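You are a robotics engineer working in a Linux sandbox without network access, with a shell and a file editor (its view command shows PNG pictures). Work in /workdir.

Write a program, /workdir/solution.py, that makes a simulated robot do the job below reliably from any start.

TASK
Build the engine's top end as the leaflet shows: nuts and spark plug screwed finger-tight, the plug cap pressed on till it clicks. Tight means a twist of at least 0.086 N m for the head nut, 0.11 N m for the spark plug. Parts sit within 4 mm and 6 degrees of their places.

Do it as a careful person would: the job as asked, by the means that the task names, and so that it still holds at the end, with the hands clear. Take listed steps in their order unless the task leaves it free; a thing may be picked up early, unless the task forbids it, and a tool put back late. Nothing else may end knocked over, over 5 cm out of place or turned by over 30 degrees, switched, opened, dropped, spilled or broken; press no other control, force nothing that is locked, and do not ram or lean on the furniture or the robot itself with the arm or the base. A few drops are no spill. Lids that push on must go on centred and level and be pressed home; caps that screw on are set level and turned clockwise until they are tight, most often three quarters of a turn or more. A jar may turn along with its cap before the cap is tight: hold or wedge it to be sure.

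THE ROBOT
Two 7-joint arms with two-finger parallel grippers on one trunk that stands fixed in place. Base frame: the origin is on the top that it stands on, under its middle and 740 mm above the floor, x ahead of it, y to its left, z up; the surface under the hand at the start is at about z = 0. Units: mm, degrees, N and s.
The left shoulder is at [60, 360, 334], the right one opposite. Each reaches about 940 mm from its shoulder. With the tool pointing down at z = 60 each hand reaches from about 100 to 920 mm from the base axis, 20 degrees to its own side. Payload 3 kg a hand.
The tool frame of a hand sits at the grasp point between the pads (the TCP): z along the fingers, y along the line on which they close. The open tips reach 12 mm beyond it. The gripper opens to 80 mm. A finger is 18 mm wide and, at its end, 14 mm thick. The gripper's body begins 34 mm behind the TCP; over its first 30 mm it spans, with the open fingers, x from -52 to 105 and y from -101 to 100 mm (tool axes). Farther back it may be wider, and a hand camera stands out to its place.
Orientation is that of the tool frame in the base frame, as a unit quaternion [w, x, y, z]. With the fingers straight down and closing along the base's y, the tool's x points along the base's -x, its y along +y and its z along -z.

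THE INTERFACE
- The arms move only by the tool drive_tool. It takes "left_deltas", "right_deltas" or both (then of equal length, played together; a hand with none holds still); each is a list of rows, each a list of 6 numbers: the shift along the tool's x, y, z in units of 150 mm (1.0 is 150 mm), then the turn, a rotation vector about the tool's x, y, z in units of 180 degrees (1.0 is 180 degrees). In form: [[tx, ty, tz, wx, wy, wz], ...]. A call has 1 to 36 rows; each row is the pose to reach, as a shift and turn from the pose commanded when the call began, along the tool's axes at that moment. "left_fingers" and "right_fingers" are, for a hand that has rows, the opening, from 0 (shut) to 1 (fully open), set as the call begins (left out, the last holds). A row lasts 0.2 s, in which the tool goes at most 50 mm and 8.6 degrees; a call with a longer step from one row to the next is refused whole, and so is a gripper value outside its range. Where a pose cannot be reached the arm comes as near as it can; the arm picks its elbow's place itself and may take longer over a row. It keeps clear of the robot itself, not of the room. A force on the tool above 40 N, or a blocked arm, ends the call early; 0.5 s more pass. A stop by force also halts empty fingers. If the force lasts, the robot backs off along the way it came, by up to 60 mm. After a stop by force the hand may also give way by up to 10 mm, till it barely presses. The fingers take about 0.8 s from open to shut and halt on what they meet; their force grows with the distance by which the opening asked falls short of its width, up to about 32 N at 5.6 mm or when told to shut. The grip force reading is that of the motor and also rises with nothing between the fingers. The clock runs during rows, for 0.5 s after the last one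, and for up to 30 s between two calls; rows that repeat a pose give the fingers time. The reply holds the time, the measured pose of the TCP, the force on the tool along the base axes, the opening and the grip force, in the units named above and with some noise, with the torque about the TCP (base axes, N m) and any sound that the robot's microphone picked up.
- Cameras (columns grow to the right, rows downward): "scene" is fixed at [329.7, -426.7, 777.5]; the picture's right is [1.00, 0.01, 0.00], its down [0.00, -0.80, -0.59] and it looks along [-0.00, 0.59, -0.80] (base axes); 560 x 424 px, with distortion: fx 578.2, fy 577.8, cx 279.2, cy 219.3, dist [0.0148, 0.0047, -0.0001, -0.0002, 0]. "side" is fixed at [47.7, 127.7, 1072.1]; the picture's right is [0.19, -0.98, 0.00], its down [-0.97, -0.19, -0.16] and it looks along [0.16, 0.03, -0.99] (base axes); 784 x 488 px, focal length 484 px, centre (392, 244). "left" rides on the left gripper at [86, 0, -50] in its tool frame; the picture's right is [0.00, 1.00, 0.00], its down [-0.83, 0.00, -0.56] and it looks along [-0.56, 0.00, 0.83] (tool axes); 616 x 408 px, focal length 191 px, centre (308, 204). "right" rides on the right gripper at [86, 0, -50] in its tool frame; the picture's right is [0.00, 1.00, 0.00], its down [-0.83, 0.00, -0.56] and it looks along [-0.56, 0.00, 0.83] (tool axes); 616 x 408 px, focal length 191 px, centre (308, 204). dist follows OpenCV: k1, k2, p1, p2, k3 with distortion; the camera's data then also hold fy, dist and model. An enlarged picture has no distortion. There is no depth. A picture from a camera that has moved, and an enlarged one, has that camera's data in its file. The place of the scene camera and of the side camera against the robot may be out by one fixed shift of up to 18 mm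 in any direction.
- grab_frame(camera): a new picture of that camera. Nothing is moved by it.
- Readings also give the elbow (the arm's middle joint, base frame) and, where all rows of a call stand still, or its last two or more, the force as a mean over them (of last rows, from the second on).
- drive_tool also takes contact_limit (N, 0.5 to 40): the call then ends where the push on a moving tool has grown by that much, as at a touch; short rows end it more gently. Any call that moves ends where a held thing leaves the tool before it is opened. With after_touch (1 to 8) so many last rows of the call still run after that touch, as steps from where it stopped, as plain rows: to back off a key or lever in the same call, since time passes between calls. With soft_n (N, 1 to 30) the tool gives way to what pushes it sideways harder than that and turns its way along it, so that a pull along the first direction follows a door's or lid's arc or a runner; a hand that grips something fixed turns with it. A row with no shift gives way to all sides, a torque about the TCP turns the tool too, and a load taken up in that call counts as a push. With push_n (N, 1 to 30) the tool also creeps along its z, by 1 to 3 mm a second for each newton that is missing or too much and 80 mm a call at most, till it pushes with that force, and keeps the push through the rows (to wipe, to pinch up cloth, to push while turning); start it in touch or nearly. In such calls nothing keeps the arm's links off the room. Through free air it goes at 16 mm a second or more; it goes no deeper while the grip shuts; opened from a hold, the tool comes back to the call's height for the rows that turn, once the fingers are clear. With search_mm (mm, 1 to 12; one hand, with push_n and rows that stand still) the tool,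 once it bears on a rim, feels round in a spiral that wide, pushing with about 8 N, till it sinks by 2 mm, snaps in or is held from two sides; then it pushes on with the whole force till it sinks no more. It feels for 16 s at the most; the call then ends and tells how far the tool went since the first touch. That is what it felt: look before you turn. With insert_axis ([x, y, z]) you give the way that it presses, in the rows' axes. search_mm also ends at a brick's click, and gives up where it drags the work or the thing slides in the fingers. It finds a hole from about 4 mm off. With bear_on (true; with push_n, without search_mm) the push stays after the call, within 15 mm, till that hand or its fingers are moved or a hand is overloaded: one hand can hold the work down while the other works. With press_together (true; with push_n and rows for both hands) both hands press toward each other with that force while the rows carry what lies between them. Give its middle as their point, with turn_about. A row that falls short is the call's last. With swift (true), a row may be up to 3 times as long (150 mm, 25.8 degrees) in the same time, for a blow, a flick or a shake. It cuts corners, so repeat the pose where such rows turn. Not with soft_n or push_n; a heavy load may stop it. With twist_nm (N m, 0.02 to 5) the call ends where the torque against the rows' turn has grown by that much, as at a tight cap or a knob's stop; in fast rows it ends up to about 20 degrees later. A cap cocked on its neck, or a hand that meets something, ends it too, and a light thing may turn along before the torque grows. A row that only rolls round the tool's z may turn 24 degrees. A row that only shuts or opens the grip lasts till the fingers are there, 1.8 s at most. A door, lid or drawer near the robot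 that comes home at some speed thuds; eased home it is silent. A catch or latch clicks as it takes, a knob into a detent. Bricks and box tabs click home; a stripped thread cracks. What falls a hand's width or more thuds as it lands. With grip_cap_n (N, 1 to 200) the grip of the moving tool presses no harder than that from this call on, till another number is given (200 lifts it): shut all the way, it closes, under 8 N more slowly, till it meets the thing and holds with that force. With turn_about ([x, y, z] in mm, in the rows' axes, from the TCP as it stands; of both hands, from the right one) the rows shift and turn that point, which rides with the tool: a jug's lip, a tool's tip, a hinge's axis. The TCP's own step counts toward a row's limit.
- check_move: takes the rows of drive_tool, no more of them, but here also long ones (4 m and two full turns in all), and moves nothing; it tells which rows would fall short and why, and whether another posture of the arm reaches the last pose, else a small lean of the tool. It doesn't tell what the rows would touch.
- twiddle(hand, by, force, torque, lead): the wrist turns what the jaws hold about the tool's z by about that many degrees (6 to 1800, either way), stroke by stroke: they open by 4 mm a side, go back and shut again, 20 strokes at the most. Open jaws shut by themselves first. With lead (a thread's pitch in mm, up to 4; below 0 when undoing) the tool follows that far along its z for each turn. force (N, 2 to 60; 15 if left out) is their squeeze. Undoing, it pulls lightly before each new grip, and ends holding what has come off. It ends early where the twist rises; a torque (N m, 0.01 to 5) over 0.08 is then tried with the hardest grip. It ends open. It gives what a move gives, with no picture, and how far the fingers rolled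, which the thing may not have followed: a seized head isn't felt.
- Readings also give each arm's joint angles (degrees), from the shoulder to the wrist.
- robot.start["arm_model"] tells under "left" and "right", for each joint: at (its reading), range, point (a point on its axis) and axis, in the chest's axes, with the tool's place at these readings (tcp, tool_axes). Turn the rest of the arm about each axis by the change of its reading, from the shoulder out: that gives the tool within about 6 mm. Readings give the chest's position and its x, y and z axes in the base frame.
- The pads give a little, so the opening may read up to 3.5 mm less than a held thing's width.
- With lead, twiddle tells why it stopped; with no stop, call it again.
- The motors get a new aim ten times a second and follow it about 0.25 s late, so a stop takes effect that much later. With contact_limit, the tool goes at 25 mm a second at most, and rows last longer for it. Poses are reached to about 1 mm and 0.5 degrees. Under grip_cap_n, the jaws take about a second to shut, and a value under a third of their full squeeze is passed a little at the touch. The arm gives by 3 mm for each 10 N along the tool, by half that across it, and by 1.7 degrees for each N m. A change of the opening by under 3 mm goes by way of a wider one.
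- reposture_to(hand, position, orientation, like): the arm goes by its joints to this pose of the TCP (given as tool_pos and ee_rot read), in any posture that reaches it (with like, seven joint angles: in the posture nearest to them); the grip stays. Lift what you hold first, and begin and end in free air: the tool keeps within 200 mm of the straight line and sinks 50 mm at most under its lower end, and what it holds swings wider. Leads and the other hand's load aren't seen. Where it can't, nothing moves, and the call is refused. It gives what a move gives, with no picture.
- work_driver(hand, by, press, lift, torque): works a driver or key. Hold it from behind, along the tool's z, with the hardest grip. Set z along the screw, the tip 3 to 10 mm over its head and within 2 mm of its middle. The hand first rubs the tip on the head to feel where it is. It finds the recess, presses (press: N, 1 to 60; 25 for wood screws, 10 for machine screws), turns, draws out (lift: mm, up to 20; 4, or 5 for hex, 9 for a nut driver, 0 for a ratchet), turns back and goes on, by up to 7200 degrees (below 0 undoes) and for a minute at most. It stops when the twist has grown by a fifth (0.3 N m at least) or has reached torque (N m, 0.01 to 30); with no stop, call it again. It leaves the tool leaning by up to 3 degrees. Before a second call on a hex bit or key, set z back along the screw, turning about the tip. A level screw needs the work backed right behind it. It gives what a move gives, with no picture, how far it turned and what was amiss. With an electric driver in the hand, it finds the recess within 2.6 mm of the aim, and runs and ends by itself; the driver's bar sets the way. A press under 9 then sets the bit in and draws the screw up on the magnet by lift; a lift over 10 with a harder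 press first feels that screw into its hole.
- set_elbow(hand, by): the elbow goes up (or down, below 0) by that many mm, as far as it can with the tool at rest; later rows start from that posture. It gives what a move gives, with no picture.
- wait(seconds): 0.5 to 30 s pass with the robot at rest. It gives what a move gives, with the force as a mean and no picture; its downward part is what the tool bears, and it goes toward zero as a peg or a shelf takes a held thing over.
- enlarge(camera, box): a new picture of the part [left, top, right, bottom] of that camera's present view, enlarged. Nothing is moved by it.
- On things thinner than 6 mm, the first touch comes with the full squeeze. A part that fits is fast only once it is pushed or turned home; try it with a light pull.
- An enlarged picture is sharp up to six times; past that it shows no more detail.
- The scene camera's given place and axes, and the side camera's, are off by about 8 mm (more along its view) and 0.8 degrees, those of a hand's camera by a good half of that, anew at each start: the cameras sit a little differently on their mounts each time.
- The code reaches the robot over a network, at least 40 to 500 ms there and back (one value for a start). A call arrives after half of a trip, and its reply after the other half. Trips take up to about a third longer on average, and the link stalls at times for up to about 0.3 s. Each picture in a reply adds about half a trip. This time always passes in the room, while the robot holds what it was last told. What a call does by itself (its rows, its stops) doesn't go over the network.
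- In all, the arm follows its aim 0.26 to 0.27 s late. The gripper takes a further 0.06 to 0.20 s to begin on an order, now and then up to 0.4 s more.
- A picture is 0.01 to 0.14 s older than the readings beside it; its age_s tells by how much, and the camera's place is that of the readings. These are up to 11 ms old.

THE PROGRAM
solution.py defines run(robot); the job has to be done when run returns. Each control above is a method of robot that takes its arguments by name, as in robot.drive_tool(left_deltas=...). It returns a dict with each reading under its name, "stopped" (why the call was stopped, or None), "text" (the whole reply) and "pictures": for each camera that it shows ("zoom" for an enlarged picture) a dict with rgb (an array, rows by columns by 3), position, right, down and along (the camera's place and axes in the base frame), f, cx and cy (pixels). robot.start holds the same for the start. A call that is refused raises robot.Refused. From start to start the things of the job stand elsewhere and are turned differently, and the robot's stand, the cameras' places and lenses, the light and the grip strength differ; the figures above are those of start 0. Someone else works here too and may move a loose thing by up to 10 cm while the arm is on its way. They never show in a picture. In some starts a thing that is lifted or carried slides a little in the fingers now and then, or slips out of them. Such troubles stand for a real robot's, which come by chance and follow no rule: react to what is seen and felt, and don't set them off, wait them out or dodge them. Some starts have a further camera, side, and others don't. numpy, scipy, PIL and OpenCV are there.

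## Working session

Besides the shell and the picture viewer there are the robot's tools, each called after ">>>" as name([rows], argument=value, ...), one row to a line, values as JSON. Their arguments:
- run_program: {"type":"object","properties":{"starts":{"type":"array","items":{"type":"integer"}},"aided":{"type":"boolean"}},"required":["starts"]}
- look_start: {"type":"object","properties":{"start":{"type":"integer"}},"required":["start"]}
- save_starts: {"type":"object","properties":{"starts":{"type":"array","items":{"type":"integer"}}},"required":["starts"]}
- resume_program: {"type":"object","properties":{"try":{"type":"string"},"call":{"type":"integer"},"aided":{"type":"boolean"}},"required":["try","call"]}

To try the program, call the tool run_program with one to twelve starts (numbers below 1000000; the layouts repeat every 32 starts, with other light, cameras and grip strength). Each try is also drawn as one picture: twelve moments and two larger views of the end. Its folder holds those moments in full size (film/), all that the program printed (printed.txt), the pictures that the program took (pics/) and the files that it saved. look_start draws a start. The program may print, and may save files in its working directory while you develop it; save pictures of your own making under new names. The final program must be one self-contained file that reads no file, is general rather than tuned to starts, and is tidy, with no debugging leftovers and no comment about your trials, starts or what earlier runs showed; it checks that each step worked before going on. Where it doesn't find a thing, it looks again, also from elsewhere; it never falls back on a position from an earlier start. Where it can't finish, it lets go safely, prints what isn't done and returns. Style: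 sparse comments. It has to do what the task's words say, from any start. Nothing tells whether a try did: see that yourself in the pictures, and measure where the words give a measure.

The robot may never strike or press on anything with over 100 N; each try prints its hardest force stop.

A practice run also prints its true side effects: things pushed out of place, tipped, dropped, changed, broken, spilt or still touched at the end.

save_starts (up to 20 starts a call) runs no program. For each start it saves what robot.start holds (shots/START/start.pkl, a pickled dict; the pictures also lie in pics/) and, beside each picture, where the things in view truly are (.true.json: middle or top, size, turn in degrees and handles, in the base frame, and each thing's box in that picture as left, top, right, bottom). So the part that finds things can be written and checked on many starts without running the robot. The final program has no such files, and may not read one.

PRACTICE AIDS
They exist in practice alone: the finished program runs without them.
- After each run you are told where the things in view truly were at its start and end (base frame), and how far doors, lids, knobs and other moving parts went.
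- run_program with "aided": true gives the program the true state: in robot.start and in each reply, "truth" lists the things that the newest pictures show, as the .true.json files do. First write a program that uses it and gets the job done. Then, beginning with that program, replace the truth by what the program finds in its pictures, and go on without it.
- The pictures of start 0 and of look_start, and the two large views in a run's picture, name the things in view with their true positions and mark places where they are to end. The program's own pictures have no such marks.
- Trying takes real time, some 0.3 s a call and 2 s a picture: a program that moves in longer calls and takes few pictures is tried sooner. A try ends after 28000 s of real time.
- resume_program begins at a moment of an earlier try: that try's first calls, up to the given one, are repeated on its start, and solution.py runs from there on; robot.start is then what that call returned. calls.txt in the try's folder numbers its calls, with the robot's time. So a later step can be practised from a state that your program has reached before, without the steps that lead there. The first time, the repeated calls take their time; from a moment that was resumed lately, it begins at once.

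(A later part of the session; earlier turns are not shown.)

>>> run_program(starts=[0,12,2,7,26,3], aided=true)

```text
start 0: the program ran to its end; ended at 858 s after 817 calls; force stops 0; side effects: none; picture: runs/023_start0/film.png
truly, at the start (base frame, mm): hollow dowel middle [92.0, 183.0, 8.0], turned 31.0 degrees; hollow dowel middle [128.0, -33.0, 8.0], turned 69.0 degrees; base gasket middle [245.0, 400.0, 19.0], turned -90.0 degrees; head gasket middle [245.0, 300.0, 19.0], turned -90.0 degrees; cylinder barrel middle [239.0, 516.0, 33.0], turned -159.0 degrees; cylinder head middle [402.0, 352.0, 12.0], turned 76.0 degrees; reed valve middle [167.0, 38.0, 25.0], turned 95.0 degrees; head nut middle [427.0, 130.0, 9.0], turned 156.0 degrees; head nut middle [298.0, -20.0, 9.0], turned -155.0 degrees; head nut middle [207.0, -15.0, 9.0], turned -167.0 degrees; head nut middle [265.0, -132.0, 9.0], turned -38.0 degrees; spark plug middle [402.0, 225.0, 36.0], turned -83.0 degrees; plug cap middle [284.0, 28.0, 25.0], turned 165.0 degrees; top end leaflet middle [598.0, 147.0, 133.0], turned -88.0 degrees
truly, at the end (base frame, mm): hollow dowel middle [297.0, 178.0, 101.0], turned 179.0 degrees; hollow dowel middle [297.0, 178.0, 117.0], turned -4.0 degrees; base gasket middle [245.0, 400.0, 19.0], turned -90.0 degrees; head gasket middle [245.0, 300.0, 19.0], turned -90.0 degrees; cylinder barrel middle [239.0, 516.0, 33.0], turned -159.0 degrees; cylinder head middle [402.0, 352.0, 12.0], turned 76.0 degrees; reed valve middle [320.0, 70.0, 79.0], turned -90.0 degrees; head nut middle [427.0, 130.0, 9.0], turned 156.0 degrees; head nut middle [298.0, -20.0, 9.0], turned -155.0 degrees; head nut middle [207.0, -15.0, 9.0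], turned -167.0 degrees; head nut middle [265.0, -132.0, 9.0], turned -38.0 degrees; spark plug middle [402.0, 225.0, 36.0], turned -83.0 degrees; plug cap middle [284.0, 28.0, 25.0], turned 165.0 degrees; top end leaflet middle [598.0, 147.0, 133.0], turned -88.0 degrees
the reed valve does not go in
the dowel slipped out of the fingers
no hand gets at the dowel
no hand gets at the dowel
no hand gets at the dowel
built 2

start 12: the program ran to its end; ended at 643 s after 474 calls; force stops 0; side effects: none; picture: runs/023_start12/film.png
truly, at the start (base frame, mm): hollow dowel middle [252.0, -76.0, 8.0], turned -24.0 degrees; hollow dowel middle [439.0, -205.0, 8.0], turned 25.0 degrees; base gasket middle [245.0, 400.0, 19.0], turned -90.0 degrees; head gasket middle [245.0, 300.0, 19.0], turned -90.0 degrees; cylinder barrel middle [407.0, 289.0, 33.0], turned -179.0 degrees; cylinder head middle [419.0, 479.0, 12.0], turned 141.0 degrees; reed valve middle [199.0, -29.0, 25.0], turned -58.0 degrees; head nut middle [369.0, 26.0, 9.0], turned -115.0 degrees; head nut middle [328.0, -73.0, 9.0], turned -157.0 degrees; head nut middle [413.0, 64.0, 9.0], turned -148.0 degrees; head nut middle [189.0, -94.0, 9.0], turned 36.0 degrees; spark plug middle [203.0, 87.0, 36.0], turned -166.0 degrees; plug cap middle [443.0, 105.0, 25.0], turned 136.0 degrees; top end leaflet middle [601.0, 126.0, 133.0], turned -98.0 degrees
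truly, at the end (base frame, mm): hollow dowel middle [297.0, 178.0, 101.0], turned 9.0 degrees; hollow dowel middle [297.0, 132.0, 108.0], turned -3.0 degrees; base gasket middle [244.0, 400.0, 19.0], turned -92.0 degrees; head gasket middle [245.0, 300.0, 19.0], turned -90.0 degrees; cylinder barrel middle [407.0, 289.0, 33.0], turned -179.0 degrees; cylinder head middle [419.0, 479.0, 12.0], turned 141.0 degrees; reed valve middle [320.0, 70.0, 79.0], turned -89.0 degrees; head nut middle [369.0, 26.0, 9.0], turned -115.0 degrees; head nut middle [328.0, -73.0, 9.0], turned -157.0 degrees; head nut middle [413.0, 64.0, 9.0], turned -148.0 degrees; head nut middle [189.0, -94.0, 9.0], turned 36.0 degrees; spark plug middle [203.0, 87.0, 36.0], turned -166.0 degrees; plug cap middle [443.0, 105.0, 25.0], turned 136.0 degrees; top end leaflet middle [601.0, 126.0, 133.0], turned -98.0 degrees
drive_tool was refused: row 1 steps farther than a row can; nothing moved
drive_tool was refused: row 1 steps farther than a row can; nothing moved
drive_tool was refused: row 1 steps farther than a row can; nothing moved
built 3

start 2: the program ran to its end; ended at 299 s after 212 calls; force stops 0; side effects: none; picture: runs/023_start2/film.png
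truly, at the start (base frame, mm): hollow dowel middle [209.0, 142.0, 8.0], turned -69.0 degrees; hollow dowel middle [420.0, 93.0, 8.0], turned 122.0 degrees; base gasket middle [245.0, 400.0, 19.0], turned -90.0 degrees; head gasket middle [245.0, 300.0, 19.0], turned -90.0 degrees; cylinder barrel middle [392.0, 305.0, 33.0], turned -74.0 degrees; cylinder head middle [358.0, 444.0, 12.0], turned -25.0 degrees; reed valve middle [77.0, -189.0, 25.0], turned -17.0 degrees; head nut middle [225.0, 26.0, 9.0], turned -32.0 degrees; head nut middle [192.0, -198.0, 9.0], turned 111.0 degrees; head nut middle [236.0, -231.0, 9.0], turned 16.0 degrees; head nut middle [162.0, 53.0, 9.0], turned 130.0 degrees; spark plug middle [338.0, -67.0, 36.0], turned -43.0 degrees; plug cap middle [425.0, 39.0, 25.0], turned -132.0 degrees; top end leaflet middle [592.0, 76.0, 133.0], turned -96.0 degrees
truly, at the end (base frame, mm): hollow dowel middle [297.0, 132.0, 101.0], turned -16.0 degrees; base gasket middle [245.0, 400.0, 19.0], turned -90.0 degrees; head gasket middle [245.0, 300.0, 19.0], turned -90.0 degrees; cylinder barrel middle [392.0, 305.0, 33.0], turned -74.0 degrees; cylinder head middle [358.0, 444.0, 12.0], turned -25.0 degrees; reed valve middle [320.0, 70.0, 79.0], turned 90.0 degrees; head nut middle [225.0, 26.0, 9.0], turned -32.0 degrees; head nut middle [192.0, -198.0, 9.0], turned 111.0 degrees; head nut middle [236.0, -231.0, 9.0], turned 16.0 degrees; head nut middle [162.0, 53.0, 9.0], turned 130.0 degrees; spark plug middle [338.0, -67.0, 36.0], turned -43.0 degrees; plug cap middle [425.0, 39.0, 25.0], turned -132.0 degrees; top end leaflet middle [592.0, 76.0, 133.0], turned -96.0 degrees; damper leaflet middle [584.0, -515.0, 133.0], turned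 -90.0 degrees
the dowel slipped out of the fingers
the dowel slipped out of the fingers
no hand gets at the dowel
built 2

start 7: the program ran to its end; ended at 737 s after 533 calls; force stops 0; side effects: none; picture: runs/023_start7/film.png
truly, at the start (base frame, mm): hollow dowel middle [422.0, 177.0, 8.0], turned -104.0 degrees; hollow dowel middle [414.0, 148.0, 8.0], turned 20.0 degrees; base gasket middle [245.0, 400.0, 19.0], turned -90.0 degrees; head gasket middle [245.0, 300.0, 19.0], turned -90.0 degrees; cylinder barrel middle [162.0, 161.0, 33.0], turned 167.0 degrees; cylinder head middle [412.0, 339.0, 12.0], turned 4.0 degrees; reed valve middle [148.0, -117.0, 25.0], turned 0.0 degrees; head nut middle [180.0, 56.0, 9.0], turned 54.0 degrees; head nut middle [128.0, 50.0, 9.0], turned -113.0 degrees; head nut middle [255.0, -9.0, 9.0], turned 33.0 degrees; head nut middle [233.0, -143.0, 9.0], turned -33.0 degrees; spark plug middle [334.0, 13.0, 36.0], turned 68.0 degrees; plug cap middle [174.0, -208.0, 25.0], turned 3.0 degrees; top end leaflet middle [602.0, 138.0, 133.0], turned -89.0 degrees
truly, at the end (base frame, mm): hollow dowel middle [297.0, 178.0, 101.0], turned 43.0 degrees; hollow dowel middle [297.0, 132.0, 101.0], turned -95.0 degrees; base gasket middle [320.0, 154.0, 101.0], turned 0.0 degrees; head gasket middle [320.0, 154.0, 168.0], turned 90.0 degrees; cylinder barrel middle [308.0, 155.0, 135.0], turned -90.0 degrees; cylinder head middle [320.0, 156.0, 181.0], turned 90.0 degrees; reed valve middle [320.0, 70.0, 79.0], turned 90.0 degrees; head nut middle [180.0, 56.0, 9.0], turned 54.0 degrees; head nut middle [128.0, 50.0, 9.0], turned -113.0 degrees; head nut middle [255.0, -9.0, 9.0], turned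 33.0 degrees; head nut middle [233.0, -143.0, 9.0], turned -33.0 degrees; spark plug middle [334.0, 13.0, 36.0], turned 68.0 degrees; plug cap middle [174.0, -208.0, 25.0], turned 3.0 degrees; top end leaflet middle [602.0, 138.0, 133.0], turned -89.0 degrees
built 7

start 26: the program ran to its end; ended at 560 s after 375 calls; force stops 0; side effects: none; picture: runs/023_start26/film.png
truly, at the start (base frame, mm): hollow dowel middle [173.0, 226.0, 8.0], turned 127.0 degrees; hollow dowel middle [236.0, -177.0, 8.0], turned -12.0 degrees; base gasket middle [245.0, 400.0, 19.0], turned -90.0 degrees; head gasket middle [245.0, 300.0, 19.0], turned -90.0 degrees; cylinder barrel middle [365.0, 316.0, 33.0], turned -90.0 degrees; cylinder head middle [366.0, 458.0, 12.0], turned 90.0 degrees; reed valve middle [471.0, 164.0, 25.0], turned 177.0 degrees; head nut middle [315.0, -21.0, 9.0], turned 124.0 degrees; head nut middle [184.0, -43.0, 9.0], turned -13.0 degrees; head nut middle [284.0, -232.0, 9.0], turned 130.0 degrees; head nut middle [298.0, -157.0, 9.0], turned -93.0 degrees; spark plug middle [284.0, -94.0, 36.0], turned 36.0 degrees; plug cap middle [136.0, 69.0, 25.0], turned -23.0 degrees; top end leaflet middle [623.0, 181.0, 133.0], turned -89.0 degrees
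truly, at the end (base frame, mm): base gasket middle [320.0, 155.0, 101.0], turned 0.0 degrees; head gasket middle [321.0, 155.0, 168.0], turned -180.0 degrees; cylinder barrel middle [308.0, 155.0, 135.0], turned -90.0 degrees; cylinder head middle [321.0, 154.0, 181.0], turned -90.0 degrees; reed valve middle [320.0, 70.0, 79.0], turned -90.0 degrees; head nut middle [315.0, -21.0, 9.0], turned 124.0 degrees; head nut middle [184.0, -43.0, 9.0], turned -13.0 degrees; head nut middle [284.0, -232.0, 9.0], turned 130.0 degrees; head nut middle [298.0, -157.0, 9.0], turned -93.0 degrees; spark plug middle [284.0, -94.0, 36.0], turned 36.0 degrees; plug cap middle [136.0, 69.0, 25.0], turned -23.0 degrees; damper leaflet middle [584.0, -515.0, 133.0], turned -90.0 degrees; top end leaflet middle [623.0, 181.0, 133.0], turned -89.0 degrees; new spring middle [385.0, -630.0, 59.0], turned -90.0 degrees
built 7

start 3: the program ran to its end; ended at 767 s after 530 calls; force stops 1, the hardest at 40 N; side effects: none; picture: runs/023_start3/film.png
truly, at the start (base frame, mm): hollow dowel middle [228.0, 193.0, 8.0], turned 112.0 degrees; hollow dowel middle [62.0, 80.0, 8.0], turned 19.0 degrees; base gasket middle [245.0, 400.0, 19.0], turned -90.0 degrees; head gasket middle [245.0, 300.0, 19.0], turned -90.0 degrees; cylinder barrel middle [417.0, 170.0, 33.0], turned -107.0 degrees; cylinder head middle [440.0, 321.0, 12.0], turned 165.0 degrees; reed valve middle [438.0, -74.0, 25.0], turned -18.0 degrees; head nut middle [144.0, 198.0, 9.0], turned 160.0 degrees; head nut middle [211.0, -185.0, 9.0], turned -62.0 degrees; head nut middle [426.0, 22.0, 9.0], turned -79.0 degrees; head nut middle [140.0, 51.0, 9.0], turned 107.0 degrees; spark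 plug middle [393.0, -209.0, 36.0], turned -65.0 degrees; plug cap middle [316.0, -58.0, 25.0], turned 145.0 degrees; top end leaflet middle [622.0, 59.0, 133.0], turned -88.0 degrees
truly, at the end (base frame, mm): hollow dowel middle [297.0, 132.0, 101.0], turned 150.0 degrees; hollow dowel middle [297.0, 178.0, 101.0], turned -12.0 degrees; base gasket middle [246.0, 400.0, 19.0], turned -89.0 degrees; head gasket middle [245.0, 300.0, 19.0], turned -90.0 degrees; cylinder barrel middle [417.0, 170.0, 33.0], turned -107.0 degrees; cylinder head middle [440.0, 321.0, 12.0], turned 165.0 degrees; reed valve middle [320.0, 70.0, 79.0], turned -91.0 degrees; head nut middle [144.0, 198.0, 9.0], turned 160.0 degrees; head nut middle [211.0, -185.0, 9.0], turned -62.0 degrees; head nut middle [426.0, 22.0, 9.0], turned -79.0 degrees; head nut middle [140.0, 51.0, 9.0], turned 107.0 degrees; spark plug middle [393.0, -209.0, 36.0], turned -65.0 degrees; plug cap middle [316.0, -58.0, 25.0], turned 145.0 degrees
the dowel could not be picked up
drive_tool was refused: row 1 steps farther than a row can; nothing moved
drive_tool was refused: row 1 steps farther than a row can; nothing moved
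drive_tool was refused: row 1 steps farther than a row can; nothing moved
built 3
```

```bash
cd /workdir && cat m0.txt && grep -v "checkpoint\|before\|confirm" runs/023_start7/log.txt | cut -c1-230
```

```text
0 built 13 calls 441 118s clashes 5 takes 15
[34 50s p10] ready ['left', 'right'] []
[34 50s p10] ===== reed valve real 65 cpu 11
[34 50s p10] take reed valve right 0 [ 0.  0. 47.] 39 [-171.94 -272.35    0.  ] 0.00
[47 75s p12] gripped 24.00 [0.7 0.5 0.4] [ 0.21 -0.34 47.03]
[50 78s p12] REFUSED reposture_to was refused: it found no way there; nothing moved {'position': array([211.3 , 121.83, 235.96]), 'like': array([ 118.04,    3.03,  -56.67,  135.21, -123.  ,   -9.72, -122.61])} right [(array([ 19.6
[52 81s p12] REFUSED reposture_to was refused: it found no way there; nothing moved {'position': array([340.6 , 223.  , 462.35]), 'like': array([ 109.27,   -3.44,  -50.25,  119.11,  -85.89,    6.27, -101.22])} right [(array([ 19.6
[57 91s p13] in hand [ 1.   -0.23 -0.99  0.32 -0.62  0.19] 1.14 23.80
[57 91s p13] host [-0.03  0.21  0.19] 0.69 [0. 0. 0.]
[64 101s p13] lowered 0 0.58 [0. 0. 2.] [  0.56   0.45 -23.62] [-0.1  0.4  0.5]
[70 110s p14] inspect reed valve -1.00 [ 0.23  0.24 -0.21] [1.17 1.19 1.28 1.27 1.25 1.21 1.15 1.11 0.55 0.53 0.27 0.24 0.23 0.22 0.13 0.1  0.1 ]
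[70 110s p14]   sits [ 0.78  0.76 -0.02  0.   -0.   -0.3 ]
[70 110s p14] truth [(' valve', 0.0, -85.0, 80.0, 90.0, 0)]
[70 110s p14] ===== dowel real 140 cpu 20
[70 110s p14] take dowel left 0 [ 0.  0. 22.] 24 [102.17  21.55   0.  ] 0.00
[90 144s p16] gripped 9.10 [ 0.4 -0.9  0.4] [-0.01  0.25 21.65]
[96 153s p17] in hand [-0.46  0.96 -0.11  0.99 -1.71  0.  ] 1.09 9.10
[96 153s p17] host [0.17 0.14 0.07] 0.57 [0. 0. 0.]
[101 159s p17] lowered 0 39.20 [0. 0. 2.] [-0.11  0.31 -1.8 ] [-0.3 -0.2  0.7]
[107 167s p17] lowered 1 25.00 [-0.7  0.   0.2] [ -0.62   0.45 -16.  ] [ 0.3  0.5 -0.1]
[116 175s p17] lowered 2 28.30 [ -0.7   0.  -14. ] [ -0.15   0.43 -12.7 ] [ 0.7 -1.6  0. ]
[122 180s p17] lowered 3 30.30 [  0.7  -0.  -10.7] [  0.8    0.72 -10.7 ] [-0.1  3.5  1.3]
[130 187s p17] lowered 4 32.40 [-0.  -0.7 -8.7] [ 0.51 -0.06 -8.6 ] [4.  1.5 0.2]
[140 197s p17] lowered 5 27.29 [ 0.   0.7 -6.6] [  0.26   0.84 -13.71] [-1.6 -0.3  0. ]
[150 207s p17] lowered 6 24.69 [ -0.7   -0.7  -11.71] [  0.19   0.03 -16.31] [ 6.2 -3.7  0. ]
[157 213s p17] lowered 7 25.90 [  0.7   -0.7  -14.31] [  1.15  -0.5  -15.1 ] [3.3 5.3 0.4]
[165 220s p17] lowered 8 27.39 [ -0.7   0.7 -13.1] [  0.05   0.42 -13.61] [-3.2 -3.5  0. ]
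[174 228s p17] lowered 9 28.00 [  0.7    0.7  -11.61] [  0.69   0.44 -13.  ] [-5.3  2.6  1. ]
[183 236s p17] lowered 10 31.09 [ -1.4   0.  -11. ] [-0.13 -0.08 -9.91] [ 1.5 -3.7 -0.1]
[190 243s p17] lowered 11 30.30 [ 1.4  -0.   -7.91] [  1.42  -0.09 -10.7 ] [0.6 4.3 1.3]
[200 254s p17] lowered 12 18.19 [-1.4 -0.7 -8.7] [  0.1    0.14 -22.81] [ 1.2 -0.8  1. ]
[208 260s p17] lowered 13 20.59 [ -0.7    0.   -20.81] [  1.67   0.28 -20.41] [ 0.3 -2.   0.6]
[218 270s p17] lowered 14 19.49 [  0.7   -0.   -18.41] [  2.37   0.48 -21.51] [0.6 0.8 0.8]
[226 277s p17] lowered 15 21.69 [ -0.    -0.7  -19.51] [  2.15   0.35 -19.31] [ 5.3  1.4 -0.3]
[235 285s p17] lowered 16 22.58 [  0.     0.7  -17.31] [  2.12   1.18 -18.42] [ 0.8 -0.2  1. ]
[243 292s p17] lowered 17 26.39 [ -0.7   -0.7  -16.42] [  1.71   0.52 -14.61] [-0.8 -0.3  0.1]
[252 300s p17] lowered 18 27.89 [  0.7   -0.7  -12.61] [  2.72   0.2  -13.11] [3.2 5.1 0.6]
[261 308s p17] lowered 19 28.28 [ -0.7    0.7  -11.11] [  1.82   1.12 -12.72] [-4.3 -2.4  1. ]
[270 317s p17] lowered 20 20.79 [  0.7    0.7  -10.72] [  2.59   0.66 -20.21] [ 0.5 -0.1  0.1]
[279 328s p17] lowered 21 -0.32 [ -1.4    0.   -18.21] [  1.85   0.94 -41.32] [ 0.3 -0.3  0.7]
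[285 338s p18] inspect dowel 0.00 [ 0.19 -0.12  0.01] [-0.03  0.25  0.46  0.5   0.44  0.25  0.09  0.03 -0.04 -0.1   0.08 -0.08 -0.15 -0.16 -0.1  -0.11 -0.21]
[285 338s p18]   sits [ 0.2  -0.16 -0.    0.    0.   -0.  ]
[285 338s p18] truth [(' dowel', -23.0, 23.0, 102.0, 45.0, 0), (' dowel', 94.0, -7.0, 9.0, 20.0, 0)]
[285 338s p18] ===== dowel real 466 cpu 28
[285 338s p18] take dowel left 30 [ 0.  0. 17.] 24 [94.16 -7.45  0.  ] 0.00
[299 360s p20] gripped 9.10 [-0.7 -0.2  0.9] [-8.77  0.14 15.01]
[304 367s p21] in hand [-0.2  -0.27  0.06 -0.14  0.34 -0.  ] 0.82 9.10
[304 367s p21] host [-0.03 -0.32  0.02] 0.53 [0. 0. 0.]
[311 374s p21] lowered 0 39.04 [0. 0. 2.] [-0.3  -0.11 -1.96] [-0.3 -0.5  0.7]
[322 384s p21] lowered 1 37.84 [-0.7  -0.    0.04] [ 0.11 -0.15 -3.16] [-0.1 -1.4 -1.9]
[330 396s p21] lowered 2 0.44 [ 0.7   0.   -1.16] [  1.07   0.46 -40.56] [0.  0.3 0.6]
[337 407s p22] inspect dowel 1.00 [ 0.04 -0.05 -0.05] [ 0.41  0.31  0.36  0.51  0.53  0.42  0.22 -0.07 -0.13 -0.16  0.11  0.1   0.11  0.08  0.03 -0.02 -0.07]
[337 407s p22]   sits [-0.36  0.35  0.   -0.   -0.   -0.  ]
[337 407s p22] truth [(' dowel', -23.0, 23.0, 102.0, 45.0, 0), (' dowel', -23.0, -23.0, 102.0, -94.0, 0)]
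[337 407s p22] ===== base gasket real 551 cpu 32
[337 407s p22] take base gasket right -10 [ 2.  0. 11.] 77 [-74.75 244.62  18.  ] 0.00
[351 440s p22] REFUSED reposture_to was refused: it found no way there; nothing moved {'position': array([245.02, 398.02,  98.4 ]), 'like': array([ 38.33,  76.39,  64.78,  69.46, -69.59,  62.44,  12.  ])} right [(array([ 16. , -10
[352 443s p22] NOTE drive_tool None ["right hand out of reach, approached as far as the arm can: row 11 (row 11: the arm would meet the robot's body; short by 5.0 mm and 0.0 degrees)"]
[353 444s p22] NOTE drive_tool None ["right hand out of reach, approached as far as the arm can: row 1 (row 1: the arm would meet the robot's body; short by 18.0 mm and 1.0 degrees)"]
[353 444s p22] the right hand fell short of [245. 398.  98.]
[353 444s p22] take base gasket right 10 [ 2.  0. 11.] 77 [-74.75 244.62  18.  ] 0.00
[357 451s p22] REFUSED reposture_to was refused: it found no way there; nothing moved {'position': array([245.02, 398.02,  98.4 ]), 'like': array([  38.33,   76.38,   64.77,   69.47,  -69.58,   62.43, -168.  ])} right [(array([ 16
[358 453s p22] NOTE drive_tool None ["right hand out of reach, approached as far as the arm can: row 10 (row 10: the arm would meet the robot's body; short by 0.0 mm and 4.0 degrees)"]
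[359 454s p22] NOTE drive_tool None ["right hand out of reach, approached as far as the arm can: row 1 (row 1: the arm would meet the robot's body; short by 0.0 mm and 6.0 degrees)"]
[361 455s p23] NOTE drive_tool None ["right hand out of reach, approached as far as the arm can: row 1 (row 1: the arm would meet the robot's body; short by 10.0 mm and 6.0 degrees)"]
[362 456s p23] NOTE drive_tool None ["right hand out of reach, approached as far as the arm can: row 1 (row 1: the arm would meet the robot's body; short by 5.0 mm and 1.0 degrees)"]
[364 457s p24] moved 1.41 [ 0.5   0.76 70.2 ]
[365 458s p24] NOTE drive_tool None ["right hand out of reach, approached as far as the arm can: row 1 (row 1: the arm would meet the robot's body; short by 1.0 mm and 6.0 degrees)"]
[365 458s p24] take base gasket right 10 [28.  0.  9.] 77 [-74.56 244.26  19.35] 0.01
[370 464s p24] REFUSED reposture_to was refused: it found no way there; nothing moved {'position': array([245.2 , 371.65,  97.75]), 'like': array([  43.01,   60.01,   44.08,   80.4 ,  -46.91,   48.08, -172.  ])} right [(array([ 16
[371 468s p24] NOTE drive_tool None ["right hand out of reach, approached as far as the arm can: row 11 (row 11: the arm would meet the robot's body; short by 5.0 mm and 0.0 degrees)"]
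[372 468s p24] NOTE drive_tool None ["right hand out of reach, approached as far as the arm can: row 1 (row 1: the arm would meet the robot's body; short by 18.0 mm and 2.0 degrees)"]
[372 468s p24] the right hand fell short of [245. 372.  98.]
[372 468s p24] take base gasket right -10 [28.  0.  9.] 77 [-74.56 244.26  19.35] 0.01
[377 477s p24] REFUSED reposture_to was refused: it found no way there; nothing moved {'position': array([245.2 , 371.65,  97.75]), 'like': array([ 43.01,  60.01,  44.08,  80.39, -46.91,  48.08,   8.  ])} right [(array([ 16. , -10
[378 480s p24] NOTE drive_tool None ["right hand out of reach, approached as far as the arm can: row 9 (row 9: the arm would meet the robot's body; short by 9.0 mm and 5.0 degrees)"]
[379 480s p24] NOTE drive_tool None ["right hand out of reach, approached as far as the arm can: row 1 (row 1: the arm would meet the robot's body; short by 9.0 mm and 5.0 degrees)"]
[379 480s p24] the right hand fell short of [245. 372.  98.]
[379 480s p24] take base gasket right 20 [-28.   0.   9.] 77 [-74.56 244.26  19.35] 0.01
[383 488s p24] REFUSED reposture_to was refused: it found no way there; nothing moved {'position': array([245.22, 427.66,  97.75]), 'like': array([  41.03,   74.35,   57.24,   69.04,  -66.  ,   47.39, -168.  ])} right [(array([ 16
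[384 488s p24] REFUSED drive_tool was refused: row 1 steps farther than a row can; nothing moved {} None [(array([ 16. , -10. ,   3.6, 110. ,   0.7,  80. ,  19.5]), array([536.6, 186.6, 467.1])), (array([ 38.7,  63.1,  52.5,  73.4
[384 488s p24] drive_tool was refused: row 1 steps farther than a row can; nothing moved
[384 488s p24] take base gasket right -20 [-28.   0.   9.] 77 [-74.56 244.26  19.35] 0.01
[387 495s p24] REFUSED reposture_to was refused: it found no way there; nothing moved {'position': array([245.22, 427.66,  97.75]), 'like': array([ 41.03,  74.35,  57.25,  69.04, -66.01,  47.4 ,  12.  ])} right [(array([ 16. , -10
[388 498s p24] NOTE drive_tool None ["right hand out of reach, approached as far as the arm can: row 11 (row 11: the arm would meet the robot's body; short by 3.0 mm and 1.0 degrees)"]
[389 499s p24] NOTE drive_tool None ["right hand out of reach, approached as far as the arm can: row 1 (row 1: the arm would meet the robot's body; short by 18.0 mm and 6.0 degrees)"]
[389 499s p24] the right hand fell short of [245. 428.  98.]
[389 499s p24] take base gasket left 10 [ 0. 28.  9.] 77 [-74.56 244.26  19.35] 0.01
[405 529s p26] gripped 61.80 [0.2 0.  0. ] [-29.02   0.09   4.15]
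[412 540s p27] in hand [ 0.17  0.07  0.17  0.27 -0.03 -0.07] 1.13 61.80
[412 540s p27] host [ 0.13 -0.22  0.09] 0.59 [0. 0. 0.]
[419 552s p27] lowered 0 -0.44 [0. 0. 2.] [  0.22  -0.17 -38.44] [-0.5  0.5 -0.1]
[425 561s p28] inspect base gasket 1.00 [-0.11 -0.41 -0.2 ] [0.   0.66 0.74 0.74 0.74 0.74 0.73 0.71 0.69 0.67 0.23 0.11 0.1  0.08 0.05 0.09 0.08]
[425 561s p28]   sits [-0.39  0.01  0.01 -0.   -0.   -0.1 ]
[425 561s p28] truth [('gasket', 0.0, -0.0, 102.0, 0.0, 0)]
[425 561s p28] ===== barrel real 696 cpu 63
[425 561s p28] take barrel right 0 [ 0.  0. 68.] 80 [-160.54   -6.05    0.  ] 0.00
[439 585s p30] gripped 65.80 [-0.6  0.3  0.6] [-0.15  0.29 67.87]
[444 593s p31] in hand [ 1.24 -0.27 -0.53 -0.05  0.41 -0.02] 0.94 65.80
[444 593s p31] host [-0.05 -0.12 -0.03] 0.76 [0. 0. 0.]
[450 614s p31] lowered 0 0.59 [0. 0. 2.] [ -0.25   0.28 -98.91] [-0.2  0.1 -5.7]
[454 620s p32] inspect barrel 0.00 [-0.13  0.01  0.07] [ 0.74  0.91  1.02  1.06  1.02  0.89  0.77  0.66  0.55  0.48  0.52  0.5   0.14 -0.02 -0.02 -0.01 -0.02]
[454 620s p32]   sits [-0.19  0.01  0.   -0.   -0.    0.  ]
[454 620s p32] truth [('barrel', -12.0, -0.0, 136.0, -90.0, 0)]
[454 620s p32] ===== head gasket real 755 cpu 66
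[454 620s p32] take head gasket right 0 [ 2.  0. 11.] 77 [-74.79 144.62  18.  ] 0.00
[458 626s p32] REFUSED reposture_to was refused: it found no way there; nothing moved {'position': array([245.01, 298.  ,  98.4 ]), 'like': array([ 62.05,  41.4 ,  14.09,  94.91, -13.09,  45.31,  -8.  ])} right [(array([ 19.8, -45
[459 629s p32] NOTE drive_tool None ["right hand out of reach, approached as far as the arm can: row 12 (row 12: the arm would meet the robot's body; short by 7.0 mm and 2.0 degrees)"]
[460 630s p32] NOTE drive_tool None ["right hand out of reach, approached as far as the arm can: row 1 (row 1: the arm would meet the robot's body; short by 8.0 mm and 2.0 degrees)"]
[462 631s p33] NOTE drive_tool None ["right hand out of reach, approached as far as the arm can: row 1 (row 1: the arm would meet the robot's body; short by 18.0 mm and 1.0 degrees)"]
[463 632s p33] NOTE drive_tool None ["right hand out of reach, approached as far as the arm can: row 1 (row 1: the arm would meet the robot's body; short by 5.0 mm and 0.0 degrees)"]
[465 632s p34] moved 1.50 [ 2.97 -3.45 75.28]
[466 634s p34] NOTE drive_tool None ["right hand out of reach, approached as far as the arm can: row 1 (row 1: the arm would meet the robot's body; short by 7.0 mm and 2.0 degrees)"]
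[466 634s p34] take head gasket right 0 [ 2.  0. 11.] 77 [-74.18 144.36  19.35] 0.01
[471 640s p34] REFUSED reposture_to was refused: it found no way there; nothing moved {'position': array([245.62, 297.75,  99.74]), 'like': array([  61.83,   41.26,   14.28,   94.96,  -13.2 ,   45.43, -188.  ])} right [(array([ 38
[472 640s p34] REFUSED drive_tool was refused: row 1 steps farther than a row can; nothing moved {} None [(array([ 38. , -10.1,   1.9, 110.2,   0.3,  79.8,  39.6]), array([448.3,  34.1, 467.1])), (array([ 51.8,  41.7,  23.8,  88.6
[472 640s p34] drive_tool was refused: row 1 steps farther than a row can; nothing moved
[472 640s p34] take head gasket right 0 [28.  0.  9.] 77 [-74.18 144.36  19.35] 0.01
[489 663s p36] gripped 61.70 [-0.3  0.  -0.6] [28.2  -0.5   9.12]
[496 676s p37] in hand [ 0.82 -0.33 -0.17 -0.07  0.26 -0.42] 1.01 61.70
[496 676s p37] host [-0.02  0.25  0.05] 0.36 [0. 0. 0.]
[499 682s p37] lowered 0 0.55 [0. 0. 2.] [  0.7   -0.29 -28.45] [ 0.3  0.  -0.1]
[506 692s p38] inspect head gasket 0.00 [-0.2  -0.58  0.45] [ 0.    0.7   0.73  0.73  0.7   0.64  0.56  0.53  0.51  0.5   0.35  0.34  0.33  0.32 -0.03 -0.04 -0.03]
[506 692s p38]   sits [-0.41 -0.87  0.01  0.   -0.   -0.06]
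[506 692s p38] truth [('gasket', 0.0, -1.0, 169.0, 90.0, 0)]
[506 692s p38] ===== head real 820 cpu 72
[506 692s p38] take head right 0 [ 0.  0. 17.] 80 [ 92.23 183.56   0.  ] 0.00
[521 715s p40] gripped 65.80 [-0.3  0.4 -0.4] [ 0.03 -0.01 16.43]
[527 724s p41] in hand [ 0.48 -0.29 -0.27 -0.12  0.21  0.08] 1.02 65.80
[527 724s p41] host [-0.05  0.15  0.04] 0.76 [0. 0. 0.]
[529 731s p41] lowered 0 0.20 [0. 0. 2.] [ -0.56  -0.08 -31.8 ] [ 0.7 -1.1 -1. ]
[533 737s p42] inspect head 0.00 [-0.23  0.48  0.17] [0.96 1.08 1.19 1.25 1.22 1.1  0.94 0.8  0.69 0.6  0.54 0.34 0.29 0.26 0.24 0.22 0.18]
[533 737s p42]   sits [-0.32  0.48  0.04 -0.   -0.    0.13]
[533 737s p42] truth [('r head', 0.0, 1.0, 182.0, 90.0, 0)]
```

```bash
cd /workdir && f(){ grep -v "checkpoint\|before\|confirm\|REFUSED\|out of reach" runs/023_start$1/log.txt | cut -c1-${2:-170}; }; f 0 | awk 'NR<14 || NR>40' | head -60; echo; f 2 | tail -32
```

```text
[35 50s p10] ready ['left', 'right'] []
[35 50s p10] ===== reed valve real 63 cpu 10
[35 50s p10] take reed valve right 0 [ 0.  0. 47.] 39 [-152.51 -117.13    0.  ] 0.00
[51 73s p12] gripped 23.50 [-0.2  0.2  0.3] [ 0.39  0.79 47.21]
[57 84s p13] in hand [-0.46 -0.16 -1.57 -0.72 -0.57  0.05] 1.25 23.50
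[57 84s p13] host [ 0.16 -0.11 -0.06] 0.65 [0. 0. 0.]
[66 92s p13] lowered 0 24.01 [0. 0. 2.] [ 0.84 -0.18 -0.19] [0.4 0.1 0.7]
[72 99s p13] lowered 1 23.71 [-0.7   0.    1.81] [-0.8  -0.86 -0.49] [-0.8 -0.1  0.5]
[78 104s p13] lowered 2 23.21 [ 0.7  -0.    1.51] [ 0.82 -0.02 -0.99] [0.2 0.5 0.9]
[88 114s p13] lowered 3 23.71 [ 0.   -0.7   1.01] [ 0.38 -0.1  -0.49] [ 0.3 -0.2  0.3]
[95 120s p13] lowered 4 23.41 [-0.    0.7   1.51] [ 0.14  0.72 -0.79] [-1.   0.  -0.3]
[99 124s p13] lowered 5 23.61 [-0.7  -0.7   1.21] [-0.16 -0.68 -0.59] [0.4 0.8 0.8]
[109 133s p13] lowered 6 23.51 [ 0.7  -0.7   1.41] [ 0.68 -0.   -0.69] [-0.3  0.4  0.4]
[346 350s p13] lowered 34 15.22 [-0.7   0.   -7.77] [-2.38 -2.05 -8.98] [-0.5 -0.1 -0.6]
[356 359s p13] lowered 35 14.83 [ 0.7  -0.   -6.98] [-0.92 -2.04 -9.37] [-0.7  0.2 -0.3]
[366 368s p13] lowered 36 15.45 [ 0.   -0.7  -7.37] [-1.32 -2.91 -8.75] [ 0.3 -0.3 -0.2]
[376 377s p13] lowered 37 16.88 [-0.    0.7  -6.75] [-2.21 -1.24 -7.32] [ 0.1 -0.2 -0.9]
[386 386s p13] lowered 38 22.38 [-0.7  -0.7  -5.32] [-2.84 -2.42 -1.82] [0.  0.1 0.4]
[396 396s p13] lowered 39 22.78 [ 0.7  -0.7   0.18] [-1.39 -3.41 -1.42] [-0.8 -0.9  1. ]
[404 403s p13] lowered 40 22.18 [-0.7   0.7   0.58] [-3.09 -1.81 -2.02] [ 0.5 -0.3  0.5]
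[410 409s p13] lowered 41 22.38 [ 0.7   0.7  -0.02] [-1.73 -1.29 -1.82] [ 0.2 -0.4  0.8]
[418 416s p13] lowered 42 22.08 [-1.4   0.    0.18] [-3.29 -2.21 -2.12] [-0.2 -1.2  0.9]
[428 425s p13] lowered 43 23.68 [ 1.4  -0.   -0.12] [-1.09 -2.31 -0.52] [ 0.6 -0.4  0.2]
[436 433s p13] lowered 44 23.38 [-1.4  -0.7   1.48] [-3.53 -2.39 -0.82] [-0.1 -0.2  1.2]
[437 433s p13] FAILED the reed valve does not go in
[437 433s p13] truth [(' valve', 0.0, -83.0, 105.0, -99.0, 8)]
[441 444s p14] in hand [ 1.06 -0.27  1.16 -3.22 -5.76  5.7 ] 0.90 22.70
[443 448s p14] set down 6.50 [-0.4  0.1  0.1]
[445 450s p14] ===== reed valve real 698 cpu 21
[445 450s p14] take reed valve right 0 [ 0. -0. 47.] 39 [-159.48  -49.14    1.5 ] 0.29
[457 470s p16] gripped 22.70 [ 0.5 -0.2  0.9] [-0.24 -0.18 47.14]
[463 479s p17] in hand [-0.49 -0.6   0.13  0.57 -0.5   1.07] 1.31 22.70
[463 479s p17] host [0.23 0.09 0.04] 0.63 [0. 0. 0.]
[467 483s p17] lowered 0 23.46 [0. 0. 2.] [-0.43 -0.51 -0.74] [-0.3  0.3  1. ]
[472 488s p17] lowered 1 23.57 [-0.7  -0.    1.26] [-0.47 -0.19 -0.63] [-0.8 -0.5  0.6]
[482 500s p17] lowered 2 0.57 [0.7  0.   1.37] [  0.45  -0.13 -23.63] [-1.3 -0.1  0.4]
[486 507s p18] inspect reed valve -1.00 [-0.22  0.37  0.14] [1.11 1.22 1.29 1.26 1.21 1.14 1.07 1.02 0.5  0.48 0.45 0.37 0.21 0.16 0.16 0.13 0.12]
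[486 507s p18]   sits [ 0.36  0.42 -0.03  0.   -0.    0.34]
[486 507s p18] truth [(' valve', 0.0, -85.0, 80.0, -90.0, 0)]
[486 507s p18] ===== dowel real 765 cpu 29
[486 507s p18] take dowel right 0 [ 0.  0. 16.] 24 [-227.72   27.76    0.  ] 0.00
[495 521s p18] the right hand fell short of [ 92. 183.  85.]
[495 521s p18] take dowel right 0 [ 0.  0. 16.] 24 [-227.72   27.76    0.  ] 0.00
[518 548s p20] gripped 9.00 [0.4 0.4 0.3] [ 0.13  0.63 15.77]
[524 556s p21] in hand [-0.71 -0.92 -0.32  0.03  0.58 -0.  ] 1.32 9.00
[524 556s p21] host [ 0.43  0.23 -0.05] 0.61 [0. 0. 0.]
[534 566s p21] lowered 0 39.09 [0. 0. 2.] [-0.86  0.04 -1.91] [-0.3  0.9  0.7]
[542 575s p21] lowered 1 32.39 [-0.7   0.    0.09] [-1.36  0.54 -8.61] [ 1.   0.3 -0.3]
[551 583s p21] lowered 2 35.30 [-0.7   0.   -6.61] [-0.73  0.53 -5.7 ] [ 0.   4.3 -0.6]
[559 589s p21] lowered 3 37.50 [ 0.7  0.  -3.7] [ 0.11  0.65 -3.5 ] [-0.5  1.   0.1]
[569 598s p21] lowered 4 39.30 [ 0.  -0.7 -1.5] [-0.29 -0.25 -1.7 ] [ 0.3 -0.2  0.6]
[577 609s p21] lowered 5 11.40 [0.  0.7 0.3] [  0.01   1.35 -29.6 ] [0.5 0.  0.7]
[587 618s p21] lowered 6 10.10 [ -0.7   0.  -27.6] [ -1.15   0.57 -30.9 ] [ 3.5 -1.   0.8]
[597 627s p21] lowered 7 11.40 [  0.7   0.  -28.9] [ -0.09   0.55 -29.6 ] [-3.6 -0.3  0. ]
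[607 636s p21] lowered 8 14.30 [  0.   -0.7 -27.6] [ -0.78  -0.02 -26.7 ] [ 0.   3.7 -1.2]
[615 642s p21] lowered 9 14.30 [  0.    0.7 -24.7] [ -0.3    1.12 -26.7 ] [-0.6 -4.1  1. ]
[624 650s p21] lowered 10 18.71 [ -0.7  -0.7 -24.7] [ -1.22   0.26 -22.29] [3.2 3.9 0. ]
[634 659s p21] lowered 11 19.81 [  0.7   -0.7  -20.29] [ -0.13   0.13 -21.19] [-3.5  2.2 -0.3]
[642 666s p21] lowered 12 20.80 [ -0.7    0.7  -19.19] [ -1.     0.82 -20.2 ] [ 1.9 -1.9  1.1]
[650 672s p21] lowered 13 21.49 [  0.7   0.7 -18.2] [ -0.4    0.83 -19.51] [-2.8 -4.9  0.9]

[74 110s p14] inspect reed valve -1.00 [-0.4  -0.27  0.24] [1.26 1.3  1.4  1.38 1.33 1.26 1.2  1.14 1.1  0.67 0.65 0.63 0.59 0.26 0.2  0.11 0.11]
[74 110s p14]   sits [ 0.08 -0.3  -0.02  0.   -0.    0.03]
[74 110s p14] truth [(' valve', 0.0, -84.0, 80.0, 90.0, 0)]
[74 110s p14] ===== dowel real 135 cpu 17
[74 110s p14] take dowel right 0 [ 0.  0. 16.] 24 [-111.02  -12.58    0.  ] 0.00
[93 136s p16] gripped 9.50 [-0.3  0.  -0.1] [ 0.41 -0.15 15.48]
[99 147s p17] in hand [-0.32  0.64 -0.45 -0.12  0.07 -0.  ] 0.96 9.50
[99 147s p17] host [0.17 0.32 0.1 ] 0.60 [0. 0. 0.]
[109 157s p17] lowered 0 31.43 [0. 0. 2.] [-0.07  0.03 -9.57] [-0.7  0.3  0.5]
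[117 165s p17] lowered 1 30.43 [-0.7  -0.   -7.57] [ -0.23  -0.38 -10.57] [-2.9 -0.4 -0.7]
[121 173s p17] lowered 2 -0.27 [ 0.7   0.   -8.57] [  0.96  -0.72 -41.27] [ 0.6 -0.3 -0.5]
[127 182s p18] inspect dowel 0.00 [-0.01 -0.01  0.01] [-0.13  0.14  0.36  0.38  0.3   0.06 -0.15 -0.2  -0.24 -0.29 -0.11 -0.28 -0.34 -0.36 -0.38 -0.44 -0.52]
[127 182s p18]   sits [-0.02 -0.01 -0.    0.   -0.    0.  ]
[127 182s p18] truth [(' dowel', -23.0, 23.0, 102.0, 32.0, 0), (' dowel', 100.0, -61.0, 9.0, 122.0, 0)]
[127 182s p18] ===== dowel real 223 cpu 20
[127 182s p18] take dowel right 0 [ 0.  0. 22.] 24 [100.02 -61.43   0.  ] 0.00
[142 200s p20] gripped 9.20 [-0.8  0.6 -0.9] [-0.34  0.19 21.61]
[143 201s p20] FAILED the dowel slipped out of the fingers
[143 201s p20] truth [(' dowel', -23.0, 23.0, 102.0, 32.0, 0), (' dowel', 113.0, -59.0, 6.0, 90.0, 90)]
[144 203s p20] NOTE drive_tool stopped in row 1 (right hand): the held thing left the tool; the commanded pose is now the measured one ['stopped in row 1 (right hand): th
[154 214s p21] ===== dowel real 264 cpu 26
[154 214s p21] take dowel left -70 [-7.26 10.86 16.09] 24 [105.   -57.26   4.92] 89.59
[167 234s p23] gripped 8.60 [-0.6  0.1  0. ] [10.45  0.48 18.11]
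[173 246s p24] in hand [ 0.82 -0.82  1.32  0.1  -0.03  0.  ] 1.20 8.70
[173 246s p24] host [-0.08  0.   -0.02] 0.39 [0. 0. 0.]
[178 252s p24] lowered 0 33.12 [0. 0. 2.] [ 0.03  0.01 -7.88] [0.4 0.8 0.9]
[181 257s p24] FAILED the dowel slipped out of the fingers
[181 257s p24] truth [(' dowel', -23.0, 23.0, 102.0, 32.0, 0), (' dowel', -23.0, -23.0, 102.0, -16.0, 0)]
[189 266s p25] ===== dowel real 337 cpu 32
[189 266s p25] take dowel right 0 [ 0. -0. 16.] 24 [-148.29  -93.57    0.  ] 0.00
[212 299s p29] FAILED no hand gets at the dowel
[212 299s p29] truth [(' dowel', -23.0, 23.0, 102.0, 32.0, 0), (' dowel', -23.0, -23.0, 102.0, -16.0, 0)]
```

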